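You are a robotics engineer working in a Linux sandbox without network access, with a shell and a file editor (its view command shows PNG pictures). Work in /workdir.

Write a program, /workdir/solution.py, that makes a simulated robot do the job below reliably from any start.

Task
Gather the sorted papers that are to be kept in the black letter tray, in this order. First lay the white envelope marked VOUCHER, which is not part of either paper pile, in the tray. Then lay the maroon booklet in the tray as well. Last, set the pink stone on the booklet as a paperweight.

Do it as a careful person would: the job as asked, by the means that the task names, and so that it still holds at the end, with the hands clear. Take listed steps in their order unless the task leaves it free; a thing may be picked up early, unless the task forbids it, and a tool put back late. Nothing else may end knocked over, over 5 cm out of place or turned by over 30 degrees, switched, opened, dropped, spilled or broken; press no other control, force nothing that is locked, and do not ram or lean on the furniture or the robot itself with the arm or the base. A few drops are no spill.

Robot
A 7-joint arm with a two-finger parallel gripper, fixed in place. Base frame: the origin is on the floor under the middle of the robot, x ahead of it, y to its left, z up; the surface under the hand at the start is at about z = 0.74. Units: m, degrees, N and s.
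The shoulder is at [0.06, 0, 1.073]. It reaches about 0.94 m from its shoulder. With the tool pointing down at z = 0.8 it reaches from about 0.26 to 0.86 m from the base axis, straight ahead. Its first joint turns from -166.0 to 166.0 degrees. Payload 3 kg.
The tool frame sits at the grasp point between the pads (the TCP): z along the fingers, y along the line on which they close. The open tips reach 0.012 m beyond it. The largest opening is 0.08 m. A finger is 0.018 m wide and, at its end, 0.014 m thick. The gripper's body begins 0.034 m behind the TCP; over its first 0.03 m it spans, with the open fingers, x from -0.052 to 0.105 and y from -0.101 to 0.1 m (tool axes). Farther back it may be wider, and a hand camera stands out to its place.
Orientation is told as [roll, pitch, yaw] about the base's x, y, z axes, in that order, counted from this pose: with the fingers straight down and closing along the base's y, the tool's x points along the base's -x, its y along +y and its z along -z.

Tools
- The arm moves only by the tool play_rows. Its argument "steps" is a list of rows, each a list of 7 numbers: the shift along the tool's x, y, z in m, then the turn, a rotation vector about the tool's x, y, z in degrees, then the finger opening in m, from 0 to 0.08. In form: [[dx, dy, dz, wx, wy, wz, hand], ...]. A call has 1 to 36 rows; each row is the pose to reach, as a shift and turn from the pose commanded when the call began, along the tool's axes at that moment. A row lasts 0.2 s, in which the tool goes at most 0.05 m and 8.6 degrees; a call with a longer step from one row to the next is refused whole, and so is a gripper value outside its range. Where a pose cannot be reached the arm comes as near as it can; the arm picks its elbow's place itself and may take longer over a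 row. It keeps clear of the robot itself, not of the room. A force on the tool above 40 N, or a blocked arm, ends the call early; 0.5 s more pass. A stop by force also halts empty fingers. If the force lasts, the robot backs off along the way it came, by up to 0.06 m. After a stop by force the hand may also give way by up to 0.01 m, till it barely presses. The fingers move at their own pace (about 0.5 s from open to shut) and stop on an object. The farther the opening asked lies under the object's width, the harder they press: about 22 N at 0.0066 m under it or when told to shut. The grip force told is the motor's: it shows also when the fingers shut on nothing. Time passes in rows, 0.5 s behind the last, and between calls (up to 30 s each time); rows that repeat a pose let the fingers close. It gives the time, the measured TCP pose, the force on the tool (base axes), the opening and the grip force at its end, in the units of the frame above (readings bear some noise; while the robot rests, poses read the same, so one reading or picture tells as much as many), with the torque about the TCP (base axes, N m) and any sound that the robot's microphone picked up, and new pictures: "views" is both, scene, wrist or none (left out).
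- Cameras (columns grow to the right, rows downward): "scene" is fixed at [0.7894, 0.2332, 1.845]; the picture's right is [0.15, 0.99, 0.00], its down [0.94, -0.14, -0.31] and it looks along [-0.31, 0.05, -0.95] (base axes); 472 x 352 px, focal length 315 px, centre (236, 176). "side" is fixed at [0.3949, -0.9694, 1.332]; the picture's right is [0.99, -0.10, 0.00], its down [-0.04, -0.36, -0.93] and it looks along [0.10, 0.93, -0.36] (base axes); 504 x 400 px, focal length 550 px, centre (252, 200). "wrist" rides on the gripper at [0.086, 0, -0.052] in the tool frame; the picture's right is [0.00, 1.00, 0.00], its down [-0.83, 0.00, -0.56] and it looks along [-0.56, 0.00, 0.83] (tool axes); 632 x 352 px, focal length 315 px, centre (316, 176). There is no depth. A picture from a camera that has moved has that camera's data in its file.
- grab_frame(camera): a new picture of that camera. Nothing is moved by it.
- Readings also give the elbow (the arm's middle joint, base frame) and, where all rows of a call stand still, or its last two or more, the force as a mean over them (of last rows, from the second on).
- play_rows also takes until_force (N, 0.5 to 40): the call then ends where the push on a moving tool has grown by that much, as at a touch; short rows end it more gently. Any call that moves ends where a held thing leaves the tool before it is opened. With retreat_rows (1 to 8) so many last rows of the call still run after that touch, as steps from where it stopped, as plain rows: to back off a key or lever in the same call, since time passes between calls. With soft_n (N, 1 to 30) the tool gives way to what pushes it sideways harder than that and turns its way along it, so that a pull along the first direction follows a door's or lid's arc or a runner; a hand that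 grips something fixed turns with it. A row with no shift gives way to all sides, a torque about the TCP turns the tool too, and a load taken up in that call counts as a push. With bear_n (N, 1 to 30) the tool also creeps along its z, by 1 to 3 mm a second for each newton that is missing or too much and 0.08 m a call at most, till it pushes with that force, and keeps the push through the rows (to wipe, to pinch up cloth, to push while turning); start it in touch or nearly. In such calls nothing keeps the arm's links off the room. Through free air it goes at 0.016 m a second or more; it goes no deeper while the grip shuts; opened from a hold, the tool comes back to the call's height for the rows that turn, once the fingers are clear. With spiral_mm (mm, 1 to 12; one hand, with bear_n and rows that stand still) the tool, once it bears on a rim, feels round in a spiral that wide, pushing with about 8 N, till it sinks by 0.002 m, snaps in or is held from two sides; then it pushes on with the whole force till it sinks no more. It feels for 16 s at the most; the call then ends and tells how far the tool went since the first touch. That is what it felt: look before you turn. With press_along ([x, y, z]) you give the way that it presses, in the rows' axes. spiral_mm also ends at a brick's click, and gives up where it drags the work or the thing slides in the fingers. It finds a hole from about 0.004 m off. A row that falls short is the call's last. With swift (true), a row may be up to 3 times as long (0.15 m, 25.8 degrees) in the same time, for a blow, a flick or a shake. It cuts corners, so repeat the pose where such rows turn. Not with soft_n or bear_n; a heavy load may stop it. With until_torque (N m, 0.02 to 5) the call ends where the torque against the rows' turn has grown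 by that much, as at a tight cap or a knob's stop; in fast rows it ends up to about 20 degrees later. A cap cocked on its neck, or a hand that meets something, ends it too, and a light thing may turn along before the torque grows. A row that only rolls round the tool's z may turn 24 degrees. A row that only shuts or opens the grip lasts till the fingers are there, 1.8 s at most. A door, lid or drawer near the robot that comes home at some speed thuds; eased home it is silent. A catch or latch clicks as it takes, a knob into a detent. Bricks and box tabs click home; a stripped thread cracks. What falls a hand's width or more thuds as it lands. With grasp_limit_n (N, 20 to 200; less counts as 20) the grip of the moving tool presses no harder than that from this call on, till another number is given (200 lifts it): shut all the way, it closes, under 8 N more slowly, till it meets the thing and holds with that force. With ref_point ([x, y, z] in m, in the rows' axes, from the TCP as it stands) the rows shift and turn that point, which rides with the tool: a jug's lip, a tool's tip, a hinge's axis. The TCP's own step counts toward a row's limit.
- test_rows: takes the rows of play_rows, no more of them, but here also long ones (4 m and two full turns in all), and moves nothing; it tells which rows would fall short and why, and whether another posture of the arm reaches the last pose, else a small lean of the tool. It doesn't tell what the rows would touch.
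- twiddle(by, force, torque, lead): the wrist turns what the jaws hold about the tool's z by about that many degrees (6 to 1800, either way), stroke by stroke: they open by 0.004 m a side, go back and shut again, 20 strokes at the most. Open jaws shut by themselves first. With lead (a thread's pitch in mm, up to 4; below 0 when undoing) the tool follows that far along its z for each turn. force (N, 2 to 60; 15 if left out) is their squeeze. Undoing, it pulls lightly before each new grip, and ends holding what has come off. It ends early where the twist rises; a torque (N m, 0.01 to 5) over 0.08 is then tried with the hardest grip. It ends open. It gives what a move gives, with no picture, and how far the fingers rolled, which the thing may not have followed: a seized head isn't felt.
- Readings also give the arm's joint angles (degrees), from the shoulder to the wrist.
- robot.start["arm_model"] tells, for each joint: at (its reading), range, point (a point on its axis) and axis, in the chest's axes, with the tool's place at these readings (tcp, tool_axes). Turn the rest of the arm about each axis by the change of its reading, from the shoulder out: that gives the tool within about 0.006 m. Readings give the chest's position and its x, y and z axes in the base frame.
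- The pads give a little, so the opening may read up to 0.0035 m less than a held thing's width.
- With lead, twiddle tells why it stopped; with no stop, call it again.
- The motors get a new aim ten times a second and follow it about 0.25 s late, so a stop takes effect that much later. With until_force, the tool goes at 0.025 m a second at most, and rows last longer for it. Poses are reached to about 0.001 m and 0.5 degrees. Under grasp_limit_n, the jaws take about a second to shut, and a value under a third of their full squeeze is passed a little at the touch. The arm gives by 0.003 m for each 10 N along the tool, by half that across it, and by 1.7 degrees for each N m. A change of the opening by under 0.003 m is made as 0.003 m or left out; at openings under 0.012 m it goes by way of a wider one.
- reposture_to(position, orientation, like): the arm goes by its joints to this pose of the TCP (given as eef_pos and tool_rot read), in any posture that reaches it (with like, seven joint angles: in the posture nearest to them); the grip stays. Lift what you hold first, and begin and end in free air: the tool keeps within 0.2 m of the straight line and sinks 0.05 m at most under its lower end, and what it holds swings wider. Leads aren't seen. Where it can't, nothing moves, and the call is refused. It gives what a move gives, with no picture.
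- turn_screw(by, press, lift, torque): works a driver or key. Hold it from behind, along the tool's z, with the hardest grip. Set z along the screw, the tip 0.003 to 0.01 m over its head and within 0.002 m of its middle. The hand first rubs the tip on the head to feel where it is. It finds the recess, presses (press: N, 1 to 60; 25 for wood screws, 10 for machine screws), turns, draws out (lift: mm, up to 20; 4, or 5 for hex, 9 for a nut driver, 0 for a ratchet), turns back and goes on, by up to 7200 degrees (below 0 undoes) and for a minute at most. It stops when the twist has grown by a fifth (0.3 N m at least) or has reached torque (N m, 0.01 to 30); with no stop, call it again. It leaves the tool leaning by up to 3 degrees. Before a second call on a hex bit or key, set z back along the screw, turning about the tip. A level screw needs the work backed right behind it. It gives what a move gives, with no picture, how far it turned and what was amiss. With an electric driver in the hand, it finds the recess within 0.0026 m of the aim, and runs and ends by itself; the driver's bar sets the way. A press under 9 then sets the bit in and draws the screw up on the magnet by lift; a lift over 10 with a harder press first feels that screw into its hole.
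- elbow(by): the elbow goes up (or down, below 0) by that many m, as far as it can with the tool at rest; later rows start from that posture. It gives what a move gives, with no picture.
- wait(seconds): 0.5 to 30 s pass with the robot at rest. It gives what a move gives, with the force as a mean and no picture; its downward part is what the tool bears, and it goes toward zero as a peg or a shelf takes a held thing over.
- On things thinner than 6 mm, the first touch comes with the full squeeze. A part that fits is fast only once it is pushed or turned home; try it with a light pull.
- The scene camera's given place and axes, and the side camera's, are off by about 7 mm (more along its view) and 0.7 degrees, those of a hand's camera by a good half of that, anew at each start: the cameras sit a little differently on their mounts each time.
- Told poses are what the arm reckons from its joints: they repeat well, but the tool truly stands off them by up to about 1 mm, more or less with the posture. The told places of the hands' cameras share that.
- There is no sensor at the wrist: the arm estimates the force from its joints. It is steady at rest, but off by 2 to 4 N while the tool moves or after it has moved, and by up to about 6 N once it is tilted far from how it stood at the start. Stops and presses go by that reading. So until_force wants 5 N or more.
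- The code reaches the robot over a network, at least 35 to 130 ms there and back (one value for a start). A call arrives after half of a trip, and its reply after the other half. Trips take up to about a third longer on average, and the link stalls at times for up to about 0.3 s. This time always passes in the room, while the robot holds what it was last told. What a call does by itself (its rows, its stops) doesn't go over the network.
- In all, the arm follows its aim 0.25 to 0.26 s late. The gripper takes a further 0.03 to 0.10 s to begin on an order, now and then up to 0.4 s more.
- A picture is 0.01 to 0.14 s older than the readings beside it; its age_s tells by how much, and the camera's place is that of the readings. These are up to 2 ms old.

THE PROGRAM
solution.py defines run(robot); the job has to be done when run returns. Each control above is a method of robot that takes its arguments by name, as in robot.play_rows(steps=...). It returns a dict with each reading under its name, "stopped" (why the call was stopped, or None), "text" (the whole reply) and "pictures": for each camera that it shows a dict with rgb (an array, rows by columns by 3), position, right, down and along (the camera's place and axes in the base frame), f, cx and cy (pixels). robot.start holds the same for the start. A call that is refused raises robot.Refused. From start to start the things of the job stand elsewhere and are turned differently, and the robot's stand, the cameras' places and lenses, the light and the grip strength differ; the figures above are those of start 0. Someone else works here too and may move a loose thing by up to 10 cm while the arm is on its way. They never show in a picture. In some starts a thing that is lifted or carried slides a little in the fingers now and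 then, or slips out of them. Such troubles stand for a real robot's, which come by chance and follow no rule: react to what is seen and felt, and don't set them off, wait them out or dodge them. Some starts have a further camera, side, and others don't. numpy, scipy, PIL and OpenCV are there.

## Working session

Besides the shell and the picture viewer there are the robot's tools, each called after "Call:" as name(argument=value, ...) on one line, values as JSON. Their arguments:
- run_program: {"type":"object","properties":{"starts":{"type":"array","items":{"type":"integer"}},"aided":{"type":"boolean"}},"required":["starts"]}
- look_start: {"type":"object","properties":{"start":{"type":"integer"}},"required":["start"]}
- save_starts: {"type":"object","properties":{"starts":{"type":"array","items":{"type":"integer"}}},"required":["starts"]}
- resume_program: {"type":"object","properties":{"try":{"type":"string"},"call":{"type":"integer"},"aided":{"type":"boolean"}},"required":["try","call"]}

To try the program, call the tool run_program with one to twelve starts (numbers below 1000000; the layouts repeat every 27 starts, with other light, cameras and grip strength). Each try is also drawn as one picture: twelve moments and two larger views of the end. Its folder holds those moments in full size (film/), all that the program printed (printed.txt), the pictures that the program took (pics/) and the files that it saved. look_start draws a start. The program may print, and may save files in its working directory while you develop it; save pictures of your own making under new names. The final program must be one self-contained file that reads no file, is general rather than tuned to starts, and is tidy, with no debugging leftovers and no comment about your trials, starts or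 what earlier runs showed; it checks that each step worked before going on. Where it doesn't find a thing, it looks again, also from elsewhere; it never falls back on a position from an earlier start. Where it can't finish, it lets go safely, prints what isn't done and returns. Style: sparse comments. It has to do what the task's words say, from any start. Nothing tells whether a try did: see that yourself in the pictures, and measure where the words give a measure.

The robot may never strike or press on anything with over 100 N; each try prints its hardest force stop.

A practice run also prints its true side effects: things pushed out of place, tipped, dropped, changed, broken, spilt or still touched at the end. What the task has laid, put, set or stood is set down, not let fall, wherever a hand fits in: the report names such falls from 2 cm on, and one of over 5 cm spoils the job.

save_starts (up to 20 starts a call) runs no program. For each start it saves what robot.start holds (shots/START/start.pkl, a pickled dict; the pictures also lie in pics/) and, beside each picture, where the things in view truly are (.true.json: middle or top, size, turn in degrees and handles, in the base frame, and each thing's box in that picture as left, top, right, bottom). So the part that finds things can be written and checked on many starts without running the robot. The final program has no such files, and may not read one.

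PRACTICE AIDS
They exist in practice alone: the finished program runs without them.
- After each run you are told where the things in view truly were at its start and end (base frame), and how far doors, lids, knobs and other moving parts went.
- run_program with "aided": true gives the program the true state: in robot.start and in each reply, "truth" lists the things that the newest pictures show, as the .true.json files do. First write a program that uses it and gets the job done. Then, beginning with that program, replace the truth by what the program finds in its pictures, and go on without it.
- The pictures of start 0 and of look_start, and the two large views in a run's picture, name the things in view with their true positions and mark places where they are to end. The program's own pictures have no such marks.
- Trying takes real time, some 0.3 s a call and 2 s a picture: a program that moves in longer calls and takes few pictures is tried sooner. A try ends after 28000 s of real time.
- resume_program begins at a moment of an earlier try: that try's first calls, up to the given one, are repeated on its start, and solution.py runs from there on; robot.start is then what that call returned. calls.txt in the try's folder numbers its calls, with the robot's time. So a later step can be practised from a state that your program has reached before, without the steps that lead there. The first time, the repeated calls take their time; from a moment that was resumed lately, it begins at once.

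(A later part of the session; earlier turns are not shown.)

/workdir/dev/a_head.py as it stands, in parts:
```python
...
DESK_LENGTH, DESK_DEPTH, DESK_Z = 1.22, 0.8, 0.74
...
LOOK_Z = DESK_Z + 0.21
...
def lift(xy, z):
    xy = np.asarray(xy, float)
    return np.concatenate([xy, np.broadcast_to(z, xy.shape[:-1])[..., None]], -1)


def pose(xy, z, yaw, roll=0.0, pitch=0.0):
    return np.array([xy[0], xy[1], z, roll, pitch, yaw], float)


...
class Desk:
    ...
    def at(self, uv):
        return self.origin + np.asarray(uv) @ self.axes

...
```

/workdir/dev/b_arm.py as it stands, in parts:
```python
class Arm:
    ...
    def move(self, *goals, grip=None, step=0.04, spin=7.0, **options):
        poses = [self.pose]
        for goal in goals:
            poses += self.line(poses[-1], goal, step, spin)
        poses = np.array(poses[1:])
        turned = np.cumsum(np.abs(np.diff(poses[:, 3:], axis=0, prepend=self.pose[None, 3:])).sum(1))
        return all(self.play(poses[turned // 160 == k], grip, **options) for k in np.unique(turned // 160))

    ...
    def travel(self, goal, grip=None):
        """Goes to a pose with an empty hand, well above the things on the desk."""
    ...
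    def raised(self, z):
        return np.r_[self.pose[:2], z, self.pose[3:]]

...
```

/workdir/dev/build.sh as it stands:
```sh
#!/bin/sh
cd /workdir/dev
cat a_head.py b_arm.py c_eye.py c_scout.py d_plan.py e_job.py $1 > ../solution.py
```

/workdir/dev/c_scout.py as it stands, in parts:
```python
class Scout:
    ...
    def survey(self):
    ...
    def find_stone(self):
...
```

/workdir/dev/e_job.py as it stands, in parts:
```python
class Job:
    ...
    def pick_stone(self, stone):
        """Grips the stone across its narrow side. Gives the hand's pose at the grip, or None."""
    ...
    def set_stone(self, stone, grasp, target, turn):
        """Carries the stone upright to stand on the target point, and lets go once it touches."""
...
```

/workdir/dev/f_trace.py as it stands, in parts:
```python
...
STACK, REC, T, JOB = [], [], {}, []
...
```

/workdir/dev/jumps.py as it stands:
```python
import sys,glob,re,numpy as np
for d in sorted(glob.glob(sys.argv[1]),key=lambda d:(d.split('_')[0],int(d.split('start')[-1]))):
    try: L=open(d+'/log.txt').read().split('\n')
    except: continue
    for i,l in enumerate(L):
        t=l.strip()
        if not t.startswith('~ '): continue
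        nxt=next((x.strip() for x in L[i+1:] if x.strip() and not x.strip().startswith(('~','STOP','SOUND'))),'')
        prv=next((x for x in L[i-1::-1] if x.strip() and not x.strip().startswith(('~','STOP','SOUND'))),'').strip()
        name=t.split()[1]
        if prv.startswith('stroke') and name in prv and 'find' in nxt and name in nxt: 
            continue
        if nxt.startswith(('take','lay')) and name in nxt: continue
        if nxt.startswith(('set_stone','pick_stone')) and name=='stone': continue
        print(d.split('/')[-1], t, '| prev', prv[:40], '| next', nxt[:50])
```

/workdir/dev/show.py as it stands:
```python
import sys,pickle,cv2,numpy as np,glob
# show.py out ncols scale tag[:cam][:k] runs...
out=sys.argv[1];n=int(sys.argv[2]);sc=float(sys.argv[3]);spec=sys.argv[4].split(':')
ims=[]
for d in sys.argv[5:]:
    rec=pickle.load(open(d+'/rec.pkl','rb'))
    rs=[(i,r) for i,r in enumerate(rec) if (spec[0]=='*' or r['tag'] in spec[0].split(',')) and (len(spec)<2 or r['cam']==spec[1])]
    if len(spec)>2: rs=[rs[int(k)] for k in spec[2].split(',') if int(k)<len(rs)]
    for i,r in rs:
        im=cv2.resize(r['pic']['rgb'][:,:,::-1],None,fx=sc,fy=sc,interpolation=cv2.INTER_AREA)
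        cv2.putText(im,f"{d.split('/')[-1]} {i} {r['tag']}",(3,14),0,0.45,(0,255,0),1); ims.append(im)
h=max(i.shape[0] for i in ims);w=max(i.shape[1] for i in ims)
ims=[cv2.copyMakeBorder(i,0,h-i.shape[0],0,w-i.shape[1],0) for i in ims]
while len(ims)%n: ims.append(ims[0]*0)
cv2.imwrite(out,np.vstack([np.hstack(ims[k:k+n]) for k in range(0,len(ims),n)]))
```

Call:
run_program(starts=[53,54,55,56,57,58,59,60,61,62,63,64], aided=true)

```text
start 53: the program ran to its end; ended at 349 s after 204 calls; force stops 0; side effects: none; picture: runs/014_start53/film.png
truly, at the start (base frame, m): voucher envelope middle [0.853, -0.084, 0.741], turned 137.0 degrees; letter tray top [0.411, 0.252, 0.744], turned -147.0 degrees; maroon booklet middle [0.704, 0.112, 0.742], turned 116.0 degrees; rose quartz stone middle [0.383, 0.746, 0.803], turned -40.0 degrees; letter tray middle [0.411, 0.252, 0.772], turned -147.0 degrees
truly, at the end (base frame, m): voucher envelope middle [0.386, 0.292, 0.745], turned -148.0 degrees; letter tray top [0.411, 0.252, 0.744], turned -147.0 degrees; maroon booklet middle [0.382, 0.301, 0.747], turned 122.0 degrees; rose quartz stone middle [0.381, 0.301, 0.778], turned -53.0 degrees; letter tray middle [0.411, 0.252, 0.772], turned -147.0 degrees; note sheet middle [0.489, 0.612, 0.74], its own corners [[0.401, 0.631, 0.74], [0.437, 0.538, 0.74], [0.577, 0.592, 0.74], [0.541, 0.685, 0.74]], 100% lying open
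truly, parts that move: button of the front black pen slides from 0 (shut) to 6 (open) mm: -0 at the start, -0 to -0 on the way, -0 at the end; button of the side black pen slides from 0 (shut) to 6 (open) mm: -0 at the start, -0 to -0 on the way, -0 at the end; button of the blue pen slides from 0 (shut) to 6 (open) mm: -0 at the start, -0 to -0 on the way, -0 at the end; top pages of the notebook turns from 0 (shut) to 178 (open) degrees: -0 at the start, -0 to -0 on the way, -0 at the end; near louvred closet door turns from 0 (shut) to 75 (open) degrees: 0 at the start, 0 to 0 on the way, 0 at the end

start 54: the program ran to its end; ended at 283 s after 181 calls; force stops 1, the hardest at 40 N; side effects: none; picture: runs/014_start54/film.png
truly, at the start (base frame, m): voucher envelope middle [0.741, -0.017, 0.741], turned -117.0 degrees; letter tray top [0.332, 0.426, 0.744], turned -42.0 degrees; maroon booklet middle [0.624, 0.16, 0.742], turned -107.0 degrees; rose quartz stone middle [0.277, 0.782, 0.803], turned -40.0 degrees; letter tray middle [0.332, 0.426, 0.773], turned -42.0 degrees
truly, at the end (base frame, m): voucher envelope middle [0.304, 0.396, 0.745], turned 138.0 degrees; letter tray top [0.332, 0.426, 0.744], turned -42.0 degrees; maroon booklet middle [0.295, 0.39, 0.747], turned 48.0 degrees; rose quartz stone middle [0.296, 0.39, 0.778], turned -41.0 degrees; letter tray middle [0.332, 0.426, 0.772], turned -42.0 degrees; note sheet middle [0.383, 0.647, 0.74], its own corners [[0.295, 0.667, 0.74], [0.331, 0.573, 0.74], [0.471, 0.627, 0.74], [0.435, 0.721, 0.74]], 100% lying open
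truly, parts that move: button of the front black pen slides from 0 (shut) to 6 (open) mm: -0 at the start, -0 to -0 on the way, -0 at the end; button of the rear black pen slides from 0 (shut) to 6 (open) mm: -0 at the start, -0 to -0 on the way, -0 at the end; button of the side black pen slides from 0 (shut) to 6 (open) mm: -0 at the start, -0 to -0 on the way, -0 at the end; button of the blue pen slides from 0 (shut) to 6 (open) mm: -0 at the start, -0 to -0 on the way, -0 at the end; closet side desk drawer slides from 0 (shut) to 300 (open) mm: 0 at the start, 0 to 0 on the way, 0 at the end; top pages of the notebook turns from 0 (shut) to 178 (open) degrees: -0 at the start, -0 to -0 on the way, -0 at the end; near louvred closet door turns from 0 (shut) to 75 (open) degrees: 0 at the start, 0 to 0 on the way, 0 at the end

start 55: the program ran to its end; ended at 263 s after 155 calls; force stops 0; side effects: none; picture: runs/014_start55/film.png
truly, at the start (base frame, m): voucher envelope middle [0.796, 0.036, 0.741], turned 151.0 degrees; letter tray top [0.276, 0.371, 0.744], turned -135.0 degrees; maroon booklet middle [0.61, 0.151, 0.742], turned 126.0 degrees; rose quartz stone middle [0.312, 0.817, 0.803], turned -40.0 degrees
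truly, at the end (base frame, m): voucher envelope middle [0.241, 0.407, 0.745], turned -135.0 degrees; letter tray top [0.276, 0.371, 0.744], turned -135.0 degrees; maroon booklet middle [0.239, 0.413, 0.747], turned 135.0 degrees; rose quartz stone middle [0.237, 0.407, 0.778], turned -93.0 degrees; letter tray middle [0.276, 0.371, 0.772], turned -135.0 degrees; note sheet middle [0.418, 0.683, 0.74], its own corners [[0.33, 0.702, 0.74], [0.366, 0.609, 0.74], [0.506, 0.663, 0.74], [0.47, 0.756, 0.74]], 100% lying open
truly, parts that move: button of the front black pen slides from 0 (shut) to 6 (open) mm: -0 at the start, -0 to -0 on the way, -0 at the end; button of the side black pen slides from 0 (shut) to 6 (open) mm: -0 at the start, -0 to -0 on the way, -0 at the end; button of the rear black pen slides from 0 (shut) to 6 (open) mm: -0 at the start, -0 to -0 on the way, -0 at the end; button of the blue pen slides from 0 (shut) to 6 (open) mm: -0 at the start, -0 to -0 on the way, -0 at the end; top pages of the notebook turns from 0 (shut) to 178 (open) degrees: -0 at the start, -0 to -0 on the way, -0 at the end; near louvred closet door turns from 0 (shut) to 75 (open) degrees: 0 at the start, 0 to 0 on the way, 0 at the end

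start 56: the program ran to its end; ended at 337 s after 197 calls; force stops 2, the hardest at 40 N; side effects: none; picture: runs/014_start56/film.png
truly, at the start (base frame, m): voucher envelope middle [0.691, -0.05, 0.741], turned 13.0 degrees; letter tray top [0.35, 0.245, 0.744], turned 21.0 degrees; maroon booklet middle [0.543, 0.051, 0.742], turned -45.0 degrees; rose quartz stone middle [0.312, 0.746, 0.803], turned -40.0 degrees; letter tray middle [0.35, 0.245, 0.772], turned 21.0 degrees; note sheet middle [0.418, 0.612, 0.74], its own corners [[0.33, 0.631, 0.74], [0.366, 0.538, 0.74], [0.506, 0.592, 0.74], [0.47, 0.685, 0.74]], 100% lying open
truly, at the end (base frame, m): voucher envelope middle [0.334, 0.287, 0.745], turned 23.0 degrees; letter tray top [0.35, 0.245, 0.744], turned 21.0 degrees; maroon booklet middle [0.331, 0.294, 0.747], turned 113.0 degrees; rose quartz stone middle [0.332, 0.291, 0.778], turned -62.0 degrees; letter tray middle [0.35, 0.245, 0.772], turned 21.0 degrees; note sheet middle [0.418, 0.612, 0.74], its own corners [[0.33, 0.631, 0.74], [0.366, 0.538, 0.74], [0.506, 0.592, 0.74], [0.47, 0.685, 0.74]], 100% lying open
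truly, parts that move: button of the front black pen slides from 0 (shut) to 6 (open) mm: -0 at the start, -0 to -0 on the way, -0 at the end; button of the rear black pen slides from 0 (shut) to 6 (open) mm: -0 at the start, -0 to -0 on the way, -0 at the end; button of the side black pen slides from 0 (shut) to 6 (open) mm: -0 at the start, -0 to -0 on the way, -0 at the end; top pages of the notebook turns from 0 (shut) to 178 (open) degrees: -0 at the start, -0 to -0 on the way, -0 at the end; near louvred closet door turns from 0 (shut) to 75 (open) degrees: 0 at the start, 0 to 0 on the way, 0 at the end

start 57: the program ran to its end; ended at 298 s after 168 calls; force stops 1, the hardest at 40 N; side effects: none; picture: runs/014_start57/film.png
truly, at the start (base frame, m): voucher envelope middle [0.44, -0.506, 0.741], turned -177.0 degrees; letter tray top [0.426, 0.094, 0.744], turned 79.0 degrees; maroon booklet middle [0.365, -0.195, 0.742], turned 150.0 degrees; rose quartz stone middle [0.749, 0.407, 0.803], turned -85.0 degrees
truly, at the end (base frame, m): voucher envelope middle [0.383, 0.105, 0.745], turned 79.0 degrees; letter tray top [0.426, 0.094, 0.744], turned 79.0 degrees; maroon booklet middle [0.376, 0.108, 0.747], turned -11.0 degrees; rose quartz stone middle [0.374, 0.107, 0.778], turned -95.0 degrees; letter tray middle [0.426, 0.094, 0.772], turned 79.0 degrees; note sheet middle [0.728, 0.237, 0.74], its own corners [[0.68, 0.313, 0.74], [0.639, 0.221, 0.74], [0.776, 0.16, 0.74], [0.817, 0.252, 0.74]], 100% lying open
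truly, parts that move: button of the front black pen slides from 0 (shut) to 6 (open) mm: -0 at the start, -0 to -0 on the way, -0 at the end; button of the side black pen slides from 0 (shut) to 6 (open) mm: -0 at the start, -0 to -0 on the way, -0 at the end; button of the rear black pen slides from 0 (shut) to 6 (open) mm: -0 at the start, -0 to -0 on the way, -0 at the end; top pages of the notebook turns from 0 (shut) to 178 (open) degrees: -0 at the start, -0 to -0 on the way, -0 at the end; near louvred closet door turns from 0 (shut) to 75 (open) degrees: 0 at the start, 0 to 0 on the way, 0 at the end

start 58: the program ran to its end; ended at 287 s after 175 calls; force stops 3, the hardest at 40 N; side effects: none; picture: runs/014_start58/film.png
truly, at the start (base frame, m): voucher envelope middle [0.367, -0.534, 0.741], turned 81.0 degrees; letter tray top [0.445, 0.044, 0.744], turned 99.0 degrees; maroon booklet middle [0.31, -0.305, 0.742], turned -153.0 degrees; rose quartz stone middle [0.698, 0.307, 0.803], turned -85.0 degrees; letter tray middle [0.445, 0.044, 0.773], turned 99.0 degrees
truly, at the end (base frame, m): voucher envelope middle [0.402, 0.039, 0.745], turned -81.0 degrees; letter tray top [0.445, 0.044, 0.744], turned 99.0 degrees; maroon booklet middle [0.396, 0.04, 0.747], turned 9.0 degrees; rose quartz stone middle [0.395, 0.041, 0.778], turned -85.0 degrees; letter tray middle [0.445, 0.044, 0.772], turned 99.0 degrees; note sheet middle [0.678, 0.137, 0.74], its own corners [[0.63, 0.213, 0.74], [0.589, 0.122, 0.74], [0.726, 0.061, 0.74], [0.767, 0.152, 0.74]], 100% lying open; navy box lid middle [0.626, 0.366, 0.759], turned -92.0 degrees
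truly, parts that move: button of the front black pen slides from 0 (shut) to 6 (open) mm: -0 at the start, -0 to -0 on the way, -0 at the end; button of the side black pen slides from 0 (shut) to 6 (open) mm: -0 at the start, -0 to -0 on the way, -0 at the end; button of the blue pen slides from 0 (shut) to 6 (open) mm: -0 at the start, -0 to -0 on the way, -0 at the end; top pages of the notebook turns from 0 (shut) to 178 (open) degrees: -0 at the start, -0 to -0 on the way, -0 at the end; near louvred closet door turns from 0 (shut) to 75 (open) degrees: 0 at the start, 0 to 0 on the way, 0 at the end

start 59: the program ran to its end; ended at 263 s after 175 calls; force stops 1, the hardest at 40 N; side effects: none; picture: runs/014_start59/film.png
truly, at the start (base frame, m): voucher envelope middle [0.669, -0.138, 0.741], turned 53.0 degrees; letter tray top [0.334, 0.355, 0.744], turned 142.0 degrees; maroon booklet middle [0.556, 0.021, 0.742], turned -139.0 degrees; rose quartz stone middle [0.312, 0.746, 0.803], turned -40.0 degrees; letter tray middle [0.334, 0.355, 0.773], turned 142.0 degrees; note sheet middle [0.418, 0.612, 0.74], its own corners [[0.33, 0.632, 0.74], [0.366, 0.538, 0.74], [0.506, 0.592, 0.74], [0.47, 0.685, 0.74]], 100% lying open
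truly, at the end (base frame, m): voucher envelope middle [0.309, 0.324, 0.745], turned -37.0 degrees; letter tray top [0.334, 0.355, 0.744], turned 142.0 degrees; maroon booklet middle [0.302, 0.32, 0.747], turned 53.0 degrees; rose quartz stone middle [0.306, 0.318, 0.778], turned -36.0 degrees; letter tray middle [0.334, 0.355, 0.772], turned 142.0 degrees; note sheet middle [0.418, 0.612, 0.74], its own corners [[0.33, 0.632, 0.74], [0.366, 0.538, 0.74], [0.506, 0.592, 0.74], [0.47, 0.685, 0.74]], 100% lying open
truly, parts that move: button of the front black pen slides from 0 (shut) to 6 (open) mm: -0 at the start, -0 to -0 on the way, -0 at the end; button of the side black pen slides from 0 (shut) to 6 (open) mm: -0 at the start, -0 to -0 on the way, -0 at the end; button of the blue pen slides from 0 (shut) to 6 (open) mm: -0 at the start, -0 to -0 on the way, -0 at the end; top pages of the notebook turns from 0 (shut) to 178 (open) degrees: -0 at the start, -0 to -0 on the way, -0 at the end; near louvred closet door turns from 0 (shut) to 75 (open) degrees: 0 at the start, 0 to 0 on the way, 0 at the end

start 60: the program ran to its end; ended at 342 s after 215 calls; force stops 0; side effects: none; picture: runs/014_start60/film.png
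truly, at the start (base frame, m): voucher envelope middle [0.801, -0.077, 0.741], turned -26.0 degrees; letter tray top [0.341, 0.337, 0.744], turned 131.0 degrees; maroon booklet middle [0.528, 0.059, 0.742], turned 78.0 degrees; rose quartz stone middle [0.347, 0.782, 0.803], turned -40.0 degrees; letter tray middle [0.341, 0.337, 0.772], turned 131.0 degrees
truly, at the end (base frame, m): voucher envelope middle [0.304, 0.303, 0.745], turned 130.0 degrees; letter tray top [0.341, 0.337, 0.744], turned 131.0 degrees; maroon booklet middle [0.298, 0.29, 0.747], turned -141.0 degrees; rose quartz stone middle [0.296, 0.291, 0.778], turned -146.0 degrees; letter tray middle [0.341, 0.337, 0.772], turned 131.0 degrees
truly, parts that move: button of the front black pen slides from 0 (shut) to 6 (open) mm: -0 at the start, -0 to -0 on the way, -0 at the end; button of the side black pen slides from 0 (shut) to 6 (open) mm: -0 at the start, -0 to -0 on the way, -0 at the end; button of the blue pen slides from 0 (shut) to 6 (open) mm: -0 at the start, -0 to -0 on the way, -0 at the end; top pages of the notebook turns from 0 (shut) to 178 (open) degrees: -0 at the start, -0 to -0 on the way, -0 at the end; near louvred closet door turns from 0 (shut) to 75 (open) degrees: 0 at the start, 0 to 0 on the way, 0 at the end

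start 61: the program ran to its end; ended at 300 s after 190 calls; force stops 1, the hardest at 40 N; side effects: rose quartz tipped; rose quartz was dropped, not set down; rose quartz stone was let fall 7 cm into its place; picture: runs/014_start61/film.png
truly, at the start (base frame, m): voucher envelope middle [0.762, -0.074, 0.741], turned 132.0 degrees; letter tray top [0.324, 0.39, 0.744], turned 35.0 degrees; maroon booklet middle [0.53, 0.192, 0.742], turned 135.0 degrees; rose quartz stone middle [0.312, 0.817, 0.803], turned -40.0 degrees; letter tray middle [0.324, 0.39, 0.772], turned 35.0 degrees
truly, at the end (base frame, m): voucher envelope middle [0.304, 0.425, 0.745], turned -145.0 degrees; letter tray top [0.324, 0.39, 0.744], turned 35.0 degrees; maroon booklet middle [0.298, 0.433, 0.747], turned 125.0 degrees; rose quartz stone middle [0.31, 0.437, 0.781], turned -97.0 degrees; letter tray middle [0.324, 0.39, 0.772], turned 35.0 degrees; note sheet middle [0.418, 0.683, 0.74], its own corners [[0.33, 0.702, 0.74], [0.366, 0.609, 0.74], [0.506, 0.663, 0.74], [0.47, 0.756, 0.74]], 100% lying open
truly, parts that move: button of the front black pen slides from 0 (shut) to 6 (open) mm: -0 at the start, -0 to -0 on the way, -0 at the end; button of the side black pen slides from 0 (shut) to 6 (open) mm: -0 at the start, -0 to -0 on the way, -0 at the end; button of the blue pen slides from 0 (shut) to 6 (open) mm: -0 at the start, -0 to -0 on the way, -0 at the end; top pages of the notebook turns from 0 (shut) to 178 (open) degrees: -0 at the start, -0 to -0 on the way, -0 at the end; near louvred closet door turns from 0 (shut) to 75 (open) degrees: 0 at the start, 0 to 0 on the way, 0 at the end

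start 62: the program ran to its end; ended at 287 s after 185 calls; force stops 0; side effects: none; picture: runs/014_start62/film.png
truly, at the start (base frame, m): voucher envelope middle [0.699, -0.047, 0.741], turned -95.0 degrees; letter tray top [0.278, 0.37, 0.744], turned 138.0 degrees; maroon booklet middle [0.552, 0.117, 0.742], turned 79.0 degrees; rose quartz stone middle [0.312, 0.746, 0.803], turned -40.0 degrees; letter tray middle [0.278, 0.37, 0.772], turned 138.0 degrees; note sheet middle [0.418, 0.612, 0.74], its own corners [[0.33, 0.631, 0.74], [0.366, 0.538, 0.74], [0.506, 0.592, 0.74], [0.47, 0.685, 0.74]], 100% lying open
truly, at the end (base frame, m): voucher envelope middle [0.247, 0.339, 0.745], turned 138.0 degrees; letter tray top [0.278, 0.37, 0.744], turned 138.0 degrees; maroon booklet middle [0.242, 0.334, 0.747], turned -131.0 degrees; rose quartz stone middle [0.245, 0.329, 0.778], turned -42.0 degrees; letter tray middle [0.278, 0.37, 0.772], turned 138.0 degrees; note sheet middle [0.418, 0.612, 0.74], its own corners [[0.33, 0.631, 0.74], [0.366, 0.538, 0.74], [0.506, 0.592, 0.74], [0.47, 0.685, 0.74]], 100% lying open
truly, parts that move: button of the front black pen slides from 0 (shut) to 6 (open) mm: -0 at the start, -0 to -0 on the way, -0 at the end; button of the rear black pen slides from 0 (shut) to 6 (open) mm: -0 at the start, -0 to -0 on the way, -0 at the end; button of the side black pen slides from 0 (shut) to 6 (open) mm: -0 at the start, -0 to -0 on the way, -0 at the end; button of the blue pen slides from 0 (shut) to 6 (open) mm: -0 at the start, -0 to -0 on the way, -0 at the end; top pages of the notebook turns from 0 (shut) to 178 (open) degrees: -0 at the start, -0 to -0 on the way, -0 at the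 end; near louvred closet door turns from 0 (shut) to 75 (open) degrees: 0 at the start, 0 to 0 on the way, 0 at the end

start 63: the program ran to its end; ended at 288 s after 172 calls; force stops 2, the hardest at 40 N; side effects: none; picture: runs/014_start63/film.png
truly, at the start (base frame, m): voucher envelope middle [0.775, 0.038, 0.741], turned -76.0 degrees; letter tray top [0.372, 0.367, 0.744], turned -47.0 degrees; maroon booklet middle [0.51, 0.132, 0.742], turned 16.0 degrees; rose quartz stone middle [0.312, 0.817, 0.803], turned -40.0 degrees; letter tray middle [0.372, 0.367, 0.772], turned -47.0 degrees
truly, at the end (base frame, m): voucher envelope middle [0.342, 0.338, 0.745], turned 134.0 degrees; letter tray top [0.372, 0.367, 0.744], turned -47.0 degrees; maroon booklet middle [0.336, 0.334, 0.747], turned -137.0 degrees; rose quartz stone middle [0.331, 0.331, 0.778], turned -132.0 degrees; letter tray middle [0.372, 0.367, 0.772], turned -47.0 degrees
truly, parts that move: button of the front black pen slides from 0 (shut) to 6 (open) mm: -0 at the start, -0 to -0 on the way, -0 at the end; button of the side black pen slides from 0 (shut) to 6 (open) mm: -0 at the start, -0 to -0 on the way, -0 at the end; button of the rear black pen slides from 0 (shut) to 6 (open) mm: -0 at the start, -0 to -0 on the way, -0 at the end; button of the blue pen slides from 0 (shut) to 6 (open) mm: -0 at the start, -0 to -0 on the way, -0 at the end; top pages of the notebook turns from 0 (shut) to 178 (open) degrees: -0 at the start, -0 to -0 on the way, -0 at the end; near louvred closet door turns from 0 (shut) to 75 (open) degrees: 0 at the start, 0 to 0 on the way, 0 at the end

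start 64: the program ran to its end; ended at 313 s after 181 calls; force stops 1, the hardest at 40 N; side effects: none; picture: runs/014_start64/film.png
truly, at the start (base frame, m): voucher envelope middle [0.818, -0.115, 0.741], turned -142.0 degrees; letter tray top [0.36, 0.398, 0.744], turned -39.0 degrees; maroon booklet middle [0.595, 0.168, 0.742], turned 64.0 degrees; rose quartz stone middle [0.312, 0.746, 0.803], turned -40.0 degrees
truly, at the end (base frame, m): voucher envelope middle [0.333, 0.365, 0.745], turned -39.0 degrees; letter tray top [0.36, 0.398, 0.744], turned -39.0 degrees; maroon booklet middle [0.329, 0.359, 0.747], turned -129.0 degrees; rose quartz stone middle [0.332, 0.354, 0.778], turned -46.0 degrees; letter tray middle [0.36, 0.398, 0.772], turned -39.0 degrees; note sheet middle [0.418, 0.612, 0.74], its own corners [[0.33, 0.631, 0.74], [0.366, 0.538, 0.74], [0.506, 0.592, 0.74], [0.47, 0.685, 0.74]], 100% lying open
truly, parts that move: button of the front black pen slides from 0 (shut) to 6 (open) mm: -0 at the start, -0 to -0 on the way, -0 at the end; button of the rear black pen slides from 0 (shut) to 6 (open) mm: -0 at the start, -0 to -0 on the way, -0 at the end; button of the side black pen slides from 0 (shut) to 6 (open) mm: -0 at the start, -0 to -0 on the way, -0 at the end; button of the blue pen slides from 0 (shut) to 6 (open) mm: -0 at the start, -0 to -0 on the way, -0 at the end; top pages of the notebook turns from 0 (shut) to 178 (open) degrees: -0 at the start, -0 to -0 on the way, -0 at the end; near louvred closet door turns from 0 (shut) to 75 (open) degrees: 0 at the start, 0 to 0 on the way, 0 at the end
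```

```bash
cd /workdir; python3 dev/sum.py 'runs/014_*' | cut -c1-260; python3 dev/jumps.py 'runs/014_*' | cut -c1-200 | head -20; tail -22 runs/014_start61/log.txt
```

```text
014_start53 strokes 11 maxerr [2.8 0.4] cal [ 4.534 -3.391 3.761] [0.299 0.135 0.035] pics 6 | tray [-3.5 3.7] -1.0 p2 | yaw -45.15 stone uv [-1.047 0.456] | stone [0.5 1.9 1.5] -5.9 p3 | 
 set_stone [-0.302 0.457] 89 -> False w 0.0614 q [ 28. 11. 3. 150. -78. -0. -104.] #173
  | tray [-3.4 3.7] -0.9 p1 | stone [-0.1 1.8 2.3] -3.7 p2 
014_start54 strokes 10 maxerr [2.5 0.7] cal [-3.878 0.162 -5.208] [ 0.072 -0.262 -0.012] pics 8 | tray [1.1 2.6] -0.0 p2 | yaw -45.18 stone uv [-1.05 0.458] | 
 STOP #39 stopped in row 21: the force on the tool passed its limit at 40 N (the readings are from after the stop); the commanded pose is now the measured one
  | find envelope -> [0.516 0.045] -2 err [-0.1 0.2] -0.4 pics 4 #73 | find envelope -> [0.509 0.017] -2 err [-0.4 0.1] 0.4 pics 3 #95 | stone [-0.3 -0.3 4.9] -5.6 p3 
014_start55 strokes 8 maxerr [1.2 0.4] cal [-0.932 2.801 -2.946] [ 0.082 0.087 -0.243] pics 6 | tray [-2.1 1.3] -0.2 p2 | yaw -45.20 stone uv [-1.048 0.455] | stone [2.5 1.7 1.5] -7.8 p3 
014_start56 strokes 13 maxerr [1.8 0.5] cal [-1.95 1.064 4.142] [ 0.239 0.29 -0.172] pics 6 | tray [-0.4 0.5] -0.2 p2 | yaw -45.21 stone uv [-1.05 0.455] | 
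 STOP #39 stopped in row 12: the force on the tool passed its limit at 40 N (the readings are from after the stop); the commanded pose is now the measured one
  | 
 STOP #130 stopped in row 7: the force on the tool passed its limit at 40 N (the readings are from after the stop); the commanded pose is now the measured one
  | stone [2.2 2. 3. ] -4.4 p3 
014_start57 strokes 9 maxerr [1.9 0.4] cal [ 1.609 0.208 -0.574] [-0.023 -0.156 -0.048] pics 6 | tray [2.4 0.7] -0.1 p2 | yaw -90.23 stone uv [-1.05 0.455] | 
 STOP #114 stopped in row 5: the force on the tool passed its limit at 40 N (the readings are from after the stop); the commanded pose is now the measured one
  | stone [2.4 0.8 3.9] -1.8 p3 
014_start58 strokes 9 maxerr [2.3 0.5] cal [-4.471 2.935 -7.301] [ 0.191 0.039 -0.472] pics 6 | tray [2.6 1.4] 0.3 p2 | yaw -90.24 stone uv [-1.05 0.455] | 
 STOP #85 stopped in row 2: the force on the tool passed its limit at 40 N (the readings are from after the stop); the commanded pose is now the measured one
  | 
 STOP #95 stopped in row 2: the force on the tool passed its limit at 40 N (the readings are from after the stop); the commanded pose is now the measured one
  | 
 STOP #104 stopped in row 2: the force on the tool passed its limit at 40 N (the readings are from after the stop); the commanded pose is now the measured one
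  | stone [ 2.2 -0.9 2.9] -2.1 p3 
014_start59 strokes 8 maxerr [2.2 0.5] cal [-0.115 -0.493 1.164] [ 0.005 0.043 -0.194] pics 14 | tray [2.1 2.4] 0.4 p3 | yaw -45.20 stone uv [-1.05 0.456] | 
 STOP #62 stopped in row 8: the force on the tool passed its limit at 40 N (the readings are from after the stop); the commanded pose is now the measured one
  | find booklet -> [0.498 0.019] -4 err [-0.4 -0.6] -0.4 pics 3 #135 | stone [1.9 1. 6.4] -8.7 p3 
014_start60 strokes 7 maxerr [3.2 0.8] cal [ 1.116 -0.33 -3.156] [0.283 0.241 0.238] pics 6 | tray [1.3 4.5] 0.5 p2 | yaw -45.14 stone uv [-1.05 0.456] | stone [1.1 1.3 5.5] -3.5 p3 | 
 set_stone [-0.352 0.457] -88 -> False w 0.0 q [123. 15. -62. 152. -22. 29. -55.] #137
  | tray [1. 4.8] 0.5 p1 | stone [ 1. -0.3 -1.7] -6.1 p2 | 
 STOP #156 stopped in row 5: the held thing left the tool; the commanded pose is now the measured one
  | 
 set_stone [-0.051 0.073] -6 -> False w 0.0 q [ 49. 1. 4. 162. -0. 17. -76.] #156
  | tray [2.7 5.2] 0.4 p1 | stone [ 0.6 -0.3 0.5] -1.0 p2 | 
 STOP #173 stopped in row 6: the held thing left the tool; the commanded pose is now the measured one
  | 
 set_stone [-0.049 0.071] -3 -> False w 0.0 q [ 38. -1. 15. 163. 1. 18. -81.] #173
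  | tray [2.4 5.2] 0.1 p1 | stone [ 0.6 -0.6 0.2] -1.1 p2 | 
 STOP #191 stopped in row 7: the held thing left the tool; the commanded pose is now the measured one
  | 
 set_stone [-0.045 0.063] -5 -> False w 0.0 q [ 60. -7. -9. 165. -3. 22. -76.] #191
  | tray [3.1 5.5] 0.3 p1 | stone [ 1.1 0.2 -0.6] -0.6 p2 
014_start61 strokes 9 maxerr [1.9 0.4] cal [ 0.014 -3.67 -3.625] [ 0.709 -0.019 -0.109] pics 6 | tray [4.2 4.6] 0.2 p2 | yaw -45.22 stone uv [-1.048 0.455] | 
 STOP #95 stopped in row 7: the force on the tool passed its limit at 40 N (the readings are from after the stop); the commanded pose is now the measured one
  | stone [1.4 0.6 1.3] -4.8 p5 | 
 STOP #162 stopped in row 15: the held thing left the tool; the commanded pose is now the measured one
  | 
 set_stone [-0.402 0.457] -90 -> False w 0.0 q [ 73. 10. -16. 141. -104. 11. -55.] #162
  | tray [3.9 3.5] 0.2 p1 | stone [ 4.2 -2. 0.7] 44.5 p4 
014_start62 strokes 9 maxerr [1.4 0.5] cal [2.657 0.323 7.366] [0.4 0.103 0.392] pics 9 | tray [0.4 2.2] 0.4 p2 | yaw -45.16 stone uv [-1.047 0.456] | find envelope -> [0.503 0.048] -2 err [-0.3 0.6] 0.3 pics 4 #72 | find booklet -> [0.264 0.182] 35 err [-0.4 
014_start63 strokes 10 maxerr [2.3 0.7] cal [ 1.475 -3.194 -3.1 ] [-0.138 -0.428 0.417] pics 6 | tray [2.9 2. ] 0.2 p2 | yaw -45.27 stone uv [-1.047 0.455] | 
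 STOP #99 stopped in row 5: the force on the tool passed its limit at 40 N (the readings are from after the stop); the commanded pose is now the measured one
  | 
 STOP #101 stopped in row 2: the force on the tool passed its limit at 40 N (the readings are from after the stop); the commanded pose is now the measured one
  | stone [1.1 0.2 2.7] -7.9 p3 
014_start64 strokes 11 maxerr [1.5 0.5] cal [ 0.259 2.842 -4.646] [0.129 0.015 0.239] pics 6 | tray [1.4 2.5] -0.2 p2 | yaw -45.15 stone uv [-1.047 0.456] | 
 STOP #47 stopped in row 14: the force on the tool passed its limit at 40 N (the readings are from after the stop); the commanded pose is now the measured one
  | stone [2.5 0.5 1.9] -6.9 p3 
014_start55 ~ booklet [0.001 0.003 0.   ] 0 z 0.747 tilt 0 #150 | prev pick_stone [-0.402  0.458] 87 -> [  0.31 | next set_stone [-0.402  0.458] 87 -> True w 0.0798 q [ 
014_start60 ~ envelope [-0.006 -0.004  0.   ] -1 z 0.745 tilt 0 #137 | prev pick_stone [-0.352  0.457] -88 -> [  0.3 | next set_stone [-0.352  0.457] -88 -> False w 0.0 q [12
014_start60 ~ booklet [-0.006 -0.005  0.   ] -1 z 0.747 tilt 0 #137 | prev pick_stone [-0.352  0.457] -88 -> [  0.3 | next set_stone [-0.352  0.457] -88 -> False w 0.0 q [12
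014_start60 ~ booklet [-0.001 -0.005  0.   ] 0 z 0.747 tilt 0 #173 | prev pick_stone [-0.049  0.071] -3 -> [  0.28 | next set_stone [-0.049  0.071] -3 -> False w 0.0 q [ 38
014_start60 ~ envelope [ 0.001 -0.005  0.   ] -1 z 0.745 tilt 0 #191 | prev pick_stone [-0.045  0.063] -5 -> [  0.28 | next set_stone [-0.045  0.063] -5 -> False w 0.0 q [ 60
014_start60 ~ booklet [-0.002 -0.01   0.   ] -2 z 0.747 tilt 0 #191 | prev pick_stone [-0.045  0.063] -5 -> [  0.28 | next set_stone [-0.045  0.063] -5 -> False w 0.0 q [ 60
014_start61 ~ envelope [ 0.    -0.003  0.   ] -1 z 0.745 tilt 0 #183 | prev pick_stone [-0.176  0.166] 79 -> [  0.26 | next set_stone [-0.176  0.166] 79 -> True w 0.08 q [  5
014_start61 ~ booklet [ 0.    -0.003  0.   ] 0 z 0.747 tilt 0 #183 | prev pick_stone [-0.176  0.166] 79 -> [  0.26 | next set_stone [-0.176  0.166] 79 -> True w 0.08 q [  5
   ~ booklet [-0.001  0.001 -0.008] 0 z 0.747 tilt 0 #140
 lay booklet -> True w 0.0796 q [ 25.   7.  21. 142.  67.  46. -45.] #141
 find booklet -> [-0.144  0.18 ] 81 err [0.6 0.8] 0.3 pics 1 #143
 find_stone -> [-0.402  0.457] -90 err [1.4 0.6 1.3] -4.8 pics 5 #154
 pick_stone [-0.402  0.457] -90 -> [  0.31    0.815   0.81    0.     35.    225.159] w 0.0652 q [  68.   68.    9.   59.  -49.   29. -117.] #160
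   ~ stone [-0.006 -0.018  0.062] 1 z 0.865 tilt 22 #161
   ~ stone [-0.044 -0.344 -0.084] -62 z 0.781 tilt 85 #162
   STOP #162 stopped in row 15: the held thing left the tool; the commanded pose is now the measured one
 set_stone [-0.402  0.457] -90 -> False w 0.0 q [  73.   10.  -16.  141. -104.   11.  -55.] #162
 find booklet -> [-0.143  0.179] 81 err [ 0.6 -0.6] 0.3 pics 1 #165
 find_tray -> [-0.091  0.168] -10 err [3.9 3.5] 0.2 pics 1 #168
 find_stone -> [-0.176  0.166] 79 err [ 4.2 -2.   0.7] 44.5 pics 4 #176
   ~ stone [ 0.002 -0.001  0.   ] -77 z 0.781 tilt 91 #182
 pick_stone [-0.176  0.166] 79 -> [  0.267   0.453   0.79    0.      0.    213.491] w 0.0588 q [  56.   24.    8.  137.  -10.   20. -141.] #182
   ~ envelope [ 0.    -0.003  0.   ] -1 z 0.745 tilt 0 #183
   ~ booklet [ 0.    -0.003  0.   ] 0 z 0.747 tilt 0 #183
   ~ stone [-0.007 -0.018  0.079] 16 z 0.86 tilt 90 #183
   ~ stone [0.04  0.005 0.003] 0 z 0.863 tilt 90 #184
   ~ stone [ 0.001  0.    -0.079] -1 z 0.784 tilt 91 #185
   ~ stone [ 0.012 -0.004 -0.003] 66 z 0.781 tilt 85 #186
 set_stone [-0.176  0.166] 79 -> True w 0.08 q [  50.   12.   11.  138.   -4.   31. -149.] #187
 find booklet -> [-0.14   0.176] 80 err [0.4 1.5] -0.1 pics 1 #189
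```

```bash
cd /workdir; for s in 53 60; do sed -n '/find_stone/,$p' runs/014_start$s/log.txt | cut -c1-170; echo; done; grep -h "~ stone" runs/01[24]_*/log.txt | grep -v "tilt 0" | wc -l; for d in runs/01[24]_*; do echo $d $(grep -m1 pick_stone $d/log.txt | sed 's/.*->//' | cut -c1-66) $(grep -m3 "~ stone" $d/log.txt | sed 's/.*tilt//;s/#.*//'); done
```

```text
 find_stone -> [-0.302  0.457] 89 err [0.5 1.9 1.5] -5.9 pics 3 #164
 pick_stone [-0.302  0.457] 89 -> [  0.382   0.747   0.811   0.     20.    224.118] w 0.0659 q [  54.   63.   21.   67.  -40.   38. -134.] #170
   ~ stone [-0.008 -0.019  0.069] 0 z 0.872 tilt 0 #171
   ~ stone [ 0.006 -0.424  0.002] -10 z 0.874 tilt 0 #172
   ~ stone [ 0.     0.002 -0.04 ] -2 z 0.834 tilt 11 #173
 set_stone [-0.302  0.457] 89 -> False w 0.0614 q [  28.   11.    3.  150.  -78.   -0. -104.] #173
   ~ stone [-0.014 -0.015  0.033] 0 z 0.867 tilt 11 #174
   ~ stone [0.017 0.457 0.   ] 10 z 0.867 tilt 11 #175
   ~ stone [-0.001  0.    -0.059] 0 z 0.808 tilt 11 #176
   ~ stone [ 0.005 -0.005 -0.005] -1 z 0.803 tilt 0 #177
 set_stone [-0.302  0.457] 89 -> True w 0.08 q [  50.   51.   24.   78.  -41.   40. -132.] #178
 find booklet -> [0.012 0.143] 78 err [0.2 2.2] 0.4 pics 1 #181
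 find_tray -> [0.064 0.127] -13 err [-3.4  3.7] -0.9 pics 1 #184
 find_stone -> [-0.296  0.458] 88 err [-0.1  1.8  2.3] -3.7 pics 2 #189
 pick_stone [-0.296  0.458] 88 -> [  0.386   0.742   0.811   0.     20.    223.251] w 0.0657 q [  50.   64.   25.   67.  -46.   40. -132.] #194
   ~ stone [-0.008 -0.018  0.069] 0 z 0.872 tilt 0 #195
   ~ stone [ 0.    -0.422  0.001] -10 z 0.873 tilt 1 #196
   ~ stone [ 0.001  0.    -0.095] 0 z 0.778 tilt 0 #197
 set_stone [-0.296  0.458] 88 -> True w 0.0796 q [ 22.   8.   9. 152. -89.   0. -93.] #199
 find booklet -> [0.012 0.144] 77 err [0.8 2.7] 0.2 pics 1 #203

 find_stone -> [-0.352  0.457] -88 err [1.1 1.3 5.5] -3.5 pics 3 #129
   ~ stone [0.    0.001 0.001] 0 z 0.804 tilt 1 #134
 pick_stone [-0.352  0.457] -88 -> [  0.346   0.782   0.816   0.     25.    226.519] w 0.0644 q [  76.   63.   -8.   65.   -7.   30. -147.] #134
   ~ stone [-0.007 -0.019  0.056] 0 z 0.86 tilt 13 #135
   ~ stone [-0.034 -0.451  0.003] -90 z 0.863 tilt 13 #136
   ~ envelope [-0.006 -0.004  0.   ] -1 z 0.745 tilt 0 #137
   ~ booklet [-0.006 -0.005  0.   ] -1 z 0.747 tilt 0 #137
   ~ stone [-0.019 -0.014 -0.085] -5 z 0.778 tilt 0 #137
 set_stone [-0.352  0.457] -88 -> False w 0.0 q [123.  15. -62. 152. -22.  29. -55.] #137
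 find booklet -> [-0.05   0.087] -3 err [-1.  3.] 0.6 pics 1 #142
 find_tray -> [-0.043  0.142] 87 err [1.  4.8] 0.5 pics 1 #145
 find_stone -> [-0.051  0.073] -6 err [ 1.  -0.3 -1.7] -6.1 pics 2 #149
 pick_stone [-0.051  0.073] -6 -> [  0.287   0.298   0.784   0.      0.    128.861] w 0.066 q [ 50.  14.   1. 159.  -4.   8. -73.] #155
   ~ stone [ 0.001 -0.003  0.   ] -2 z 0.778 tilt 0 #156
   STOP #156 stopped in row 5: the held thing left the tool; the commanded pose is now the measured one
 set_stone [-0.051  0.073] -6 -> False w 0.0 q [ 49.   1.   4. 162.  -0.  17. -76.] #156
 find booklet -> [-0.048  0.086] -3 err [-0.8  2.4] 0.8 pics 1 #159
 find_tray -> [-0.042  0.143] 87 err [2.7 5.2] 0.4 pics 1 #162
 find_stone -> [-0.049  0.071] -3 err [ 0.6 -0.3  0.5] -1.0 pics 2 #166
 pick_stone [-0.049  0.071] -3 -> [  0.288   0.296   0.786   0.      0.    132.011] w 0.0649 q [ 43.  13.   7. 159. -12.   8. -71.] #172
   ~ booklet [-0.001 -0.005  0.   ] 0 z 0.747 tilt 0 #173
   ~ stone [-0.003 -0.008  0.   ] -2 z 0.778 tilt 0 #173
   STOP #173 stopped in row 6: the held thing left the tool; the commanded pose is now the measured one
 set_stone [-0.049  0.071] -3 -> False w 0.0 q [ 38.  -1.  15. 163.   1.  18. -81.] #173
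 find booklet -> [-0.044  0.082] -3 err [-0.4  1.3] 0.5 pics 1 #176
 find_tray -> [-0.043  0.143] 86 err [2.4 5.2] 0.1 pics 1 #179
 find_stone -> [-0.045  0.063] -5 err [ 0.6 -0.6  0.2] -1.1 pics 2 #184
 pick_stone [-0.045  0.063] -5 -> [  0.284   0.287   0.785   0.      0.    129.89 ] w 0.0649 q [ 59.  13.  -5. 161.   8.   7. -83.] #190
   ~ envelope [ 0.001 -0.005  0.   ] -1 z 0.745 tilt 0 #191
   ~ booklet [-0.002 -0.01   0.   ] -2 z 0.747 tilt 0 #191
   ~ stone [-0.009 -0.017  0.   ] -5 z 0.778 tilt 0 #191
   STOP #191 stopped in row 7: the held thing left the tool; the commanded pose is now the measured one
 set_stone [-0.045  0.063] -5 -> False w 0.0 q [ 60.  -7.  -9. 165.  -3.  22. -76.] #191
 find booklet -> [-0.039  0.073] -6 err [-0.7  1.6] -0.1 pics 1 #193
 find_tray -> [-0.042  0.144] 86 err [3.1 5.5] 0.3 pics 1 #196
 find_stone -> [-0.039  0.044] -10 err [ 1.1  0.2 -0.6] -0.6 pics 2 #200
 pick_stone [-0.039  0.044] -10 -> [  0.276   0.27    0.785   0.      0.    125.35 ] w 0.0649 q [ 53.  11.  -1. 164.   4.   5. -77.] #206
   ~ stone [-0.012 -0.016  0.096] 0 z 0.874 tilt 0 #207
   ~ stone [ 0.033  0.037 -0.001] 0 z 0.873 tilt 0 #208
   ~ stone [ 0.     0.    -0.094] -2 z 0.779 tilt 2 #209
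   ~ stone [ 0.     0.    -0.001] 0 z 0.778 tilt 0 #210
 set_stone [-0.039  0.044] -10 -> True w 0.08 q [ 56.  -2.  -5. 161.   0.  21. -74.] #211
 find booklet -> [-0.039  0.073] -6 err [-1.4  0.6] -0.2 pics 1 #214

78
runs/012_start41 [ 0.345 0.781 0.815 0. 25. 223.87 ] w 0.0634 q [ 6 4 11 11
runs/012_start42 [ 0.382 0.747 0.817 0. 20. 226.303] w 0.063 q [ 69 4 12 12
runs/012_start43 [ 0.311 0.747 0.81 0. 10. 223.777] w 0.0658 q [ 5 0 0 0
runs/012_start44 [ 0.311 0.748 0.815 0. 10. 222.558] w 0.064 q [ 56 3 10 10
runs/012_start45 [ 0.345 0.782 0.817 0. 25. 226.516] w 0.0629 q [ 5 5 12 12
runs/012_start46 [ 0.382 0.747 0.813 0. 20. 223.377] w 0.0649 q [ 5 1 8 8
runs/012_start47 [ 0.313 0.746 0.815 0. 10. 227.909] w 0.0638 q [ 5 2 10 10
runs/012_start48 [ 0.382 0.745 0.81 0. 20. 227.667] w 0.0651 q [ 7 0 124 128
runs/012_start49 [ 0.7 0.306 0.814 0. 0. 186.874] w 0.0644 q [ 2 0 0 0
runs/012_start50 [ 0.313 0.746 0.81 0. 10. 225.345] w 0.0655 q [ 5 0 0 0
runs/012_start51 [ 0.382 0.746 0.814 0. 20. 222.457] w 0.0644 q [ 7 2 10 14
runs/012_start52 [ 0.348 0.712 0.818 0. 0. 225.382] w 0.0641 q [ 5 1 7 7
runs/014_start53 [ 0.382 0.747 0.811 0. 20. 224.118] w 0.0659 q [ 5 0 0 11
runs/014_start54 [ 0.275 0.781 0.816 0. 20. 224.4 ] w 0.0635 q [ 6 1 5 5
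runs/014_start55 [ 0.311 0.815 0.81 0. 35. 222.174] w 0.0655 q [ 7 12 12 12
runs/014_start56 [ 0.312 0.748 0.816 0. 10. 225.562] w 0.0636 q [ 5 3 12 12
runs/014_start57 [ 0.75 0.408 0.813 0. 10. 183.165] w 0.065 q [ 34 0 0 0
runs/014_start58 [ 0.7 0.306 0.813 0. 0. 182.931] w 0.0651 q [ 2 0 0 0
runs/014_start59 [ 0.312 0.747 0.818 0. 10. 221.256] w 0.0634 q [ 5 2 9 10
runs/014_start60 [ 0.346 0.782 0.816 0. 25. 226.519] w 0.0644 q [ 7 1 13 13
runs/014_start61 [ 0.31 0.815 0.81 0. 35. 225.159] w 0.0652 q [ 6 22 85 91
runs/014_start62 [ 0.314 0.746 0.814 0. 10. 226.477] w 0.0643 q [ 5 1 11 11
runs/014_start63 [ 0.31 0.815 0.811 0. 35. 222.072] w 0.0651 q [ 8 11 11 11
runs/014_start64 [ 0.313 0.746 0.811 0. 10. 223.107] w 0.066 q [ 76 0 0 14
```

```bash
cd /workdir; python3 dev/show.py /tmp/m.png 3 0.8 find_stone,pick_stone:wrist runs/014_start61
```

```text
(no output)
```

View /tmp/m.png

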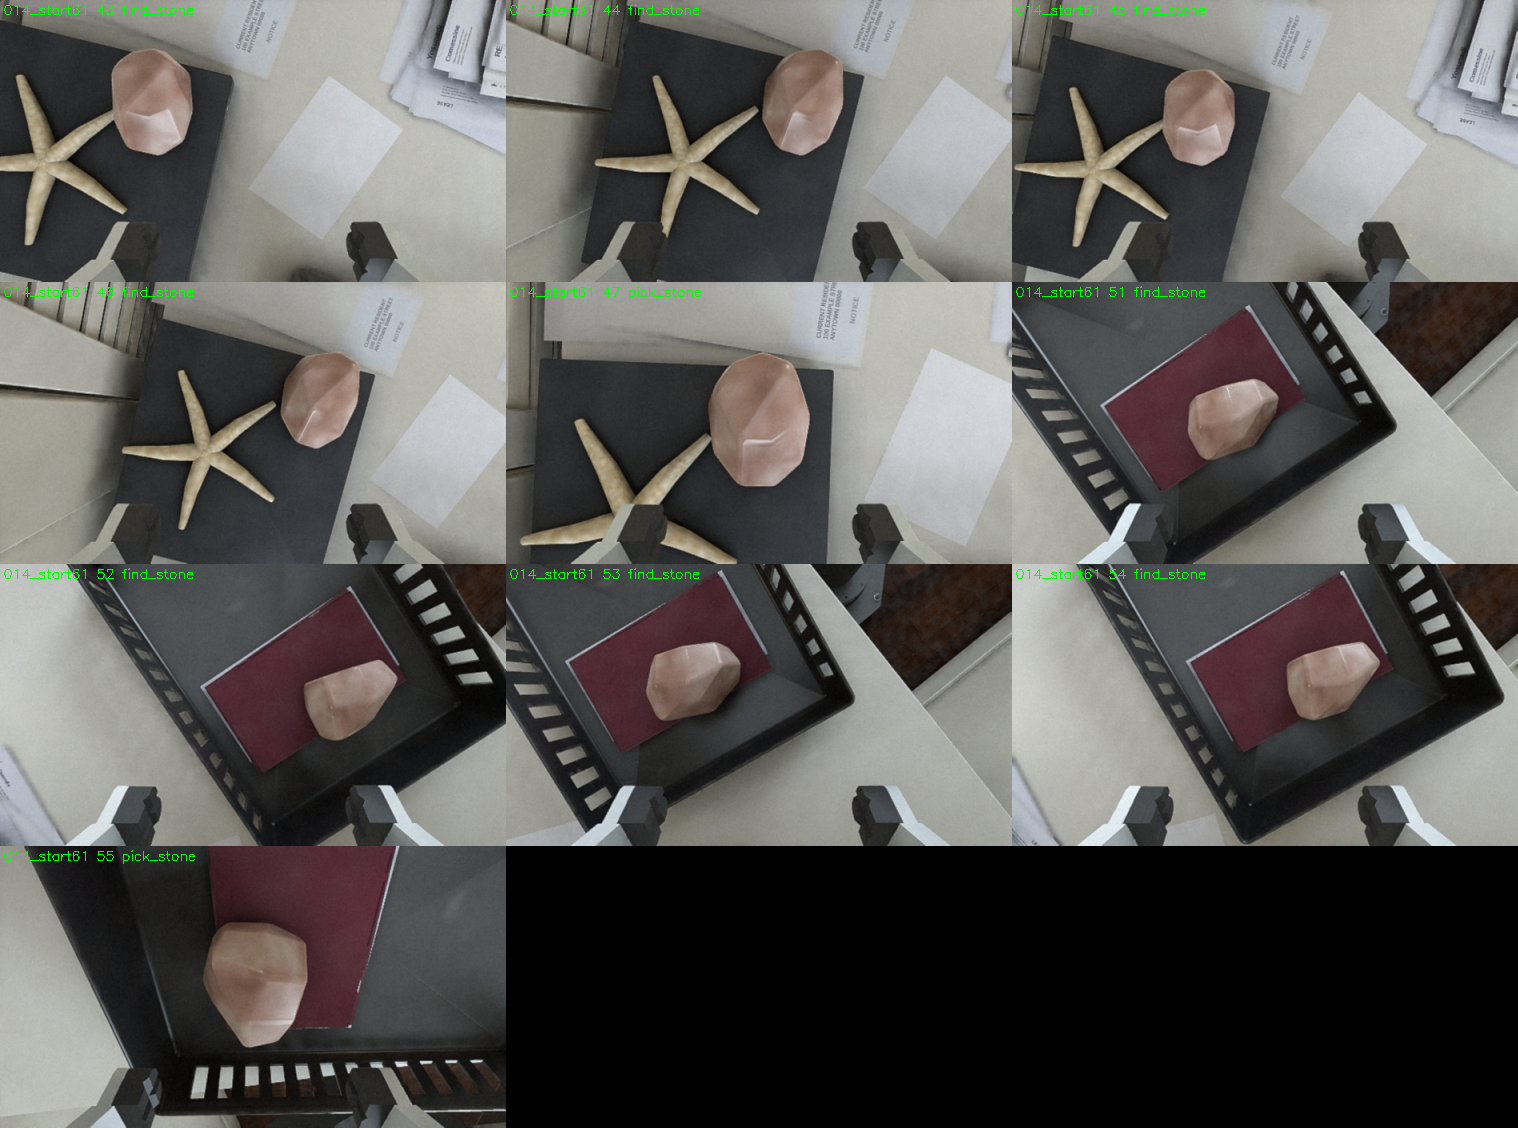

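```bash
cd /workdir; cat > dev/x_stone.py <<'E'

def do(self):
    JOB.append(self)
    arm, scout, robot = self.arm, self.scout, self.arm.robot
    scout.survey()
    desk = scout.desk
    stone = scout.find_stone()
    print(T['rose quartz stone'])
    grasp = self.pick_stone(stone)
    print(robot.last['grasp_force'], robot.last['contact_force'])
    arm.move(arm.raised(arm.pose[2] + 0.02), step=0.01); r = robot.wait(seconds=1); print(r['grasp_force'], r['contact_force'], r['torque'])
    arm.move(arm.raised(arm.pose[2] - 0.02), step=0.01)
    print(self.set_stone(stone, grasp, lift(desk.at([0.42, 0.05]), DESK_Z), True))
    arm.travel(arm.raised(LOOK_Z))
Job.do = do
E
dev/build.sh "f_trace.py x_stone.py"
```

```text
(no output)
```

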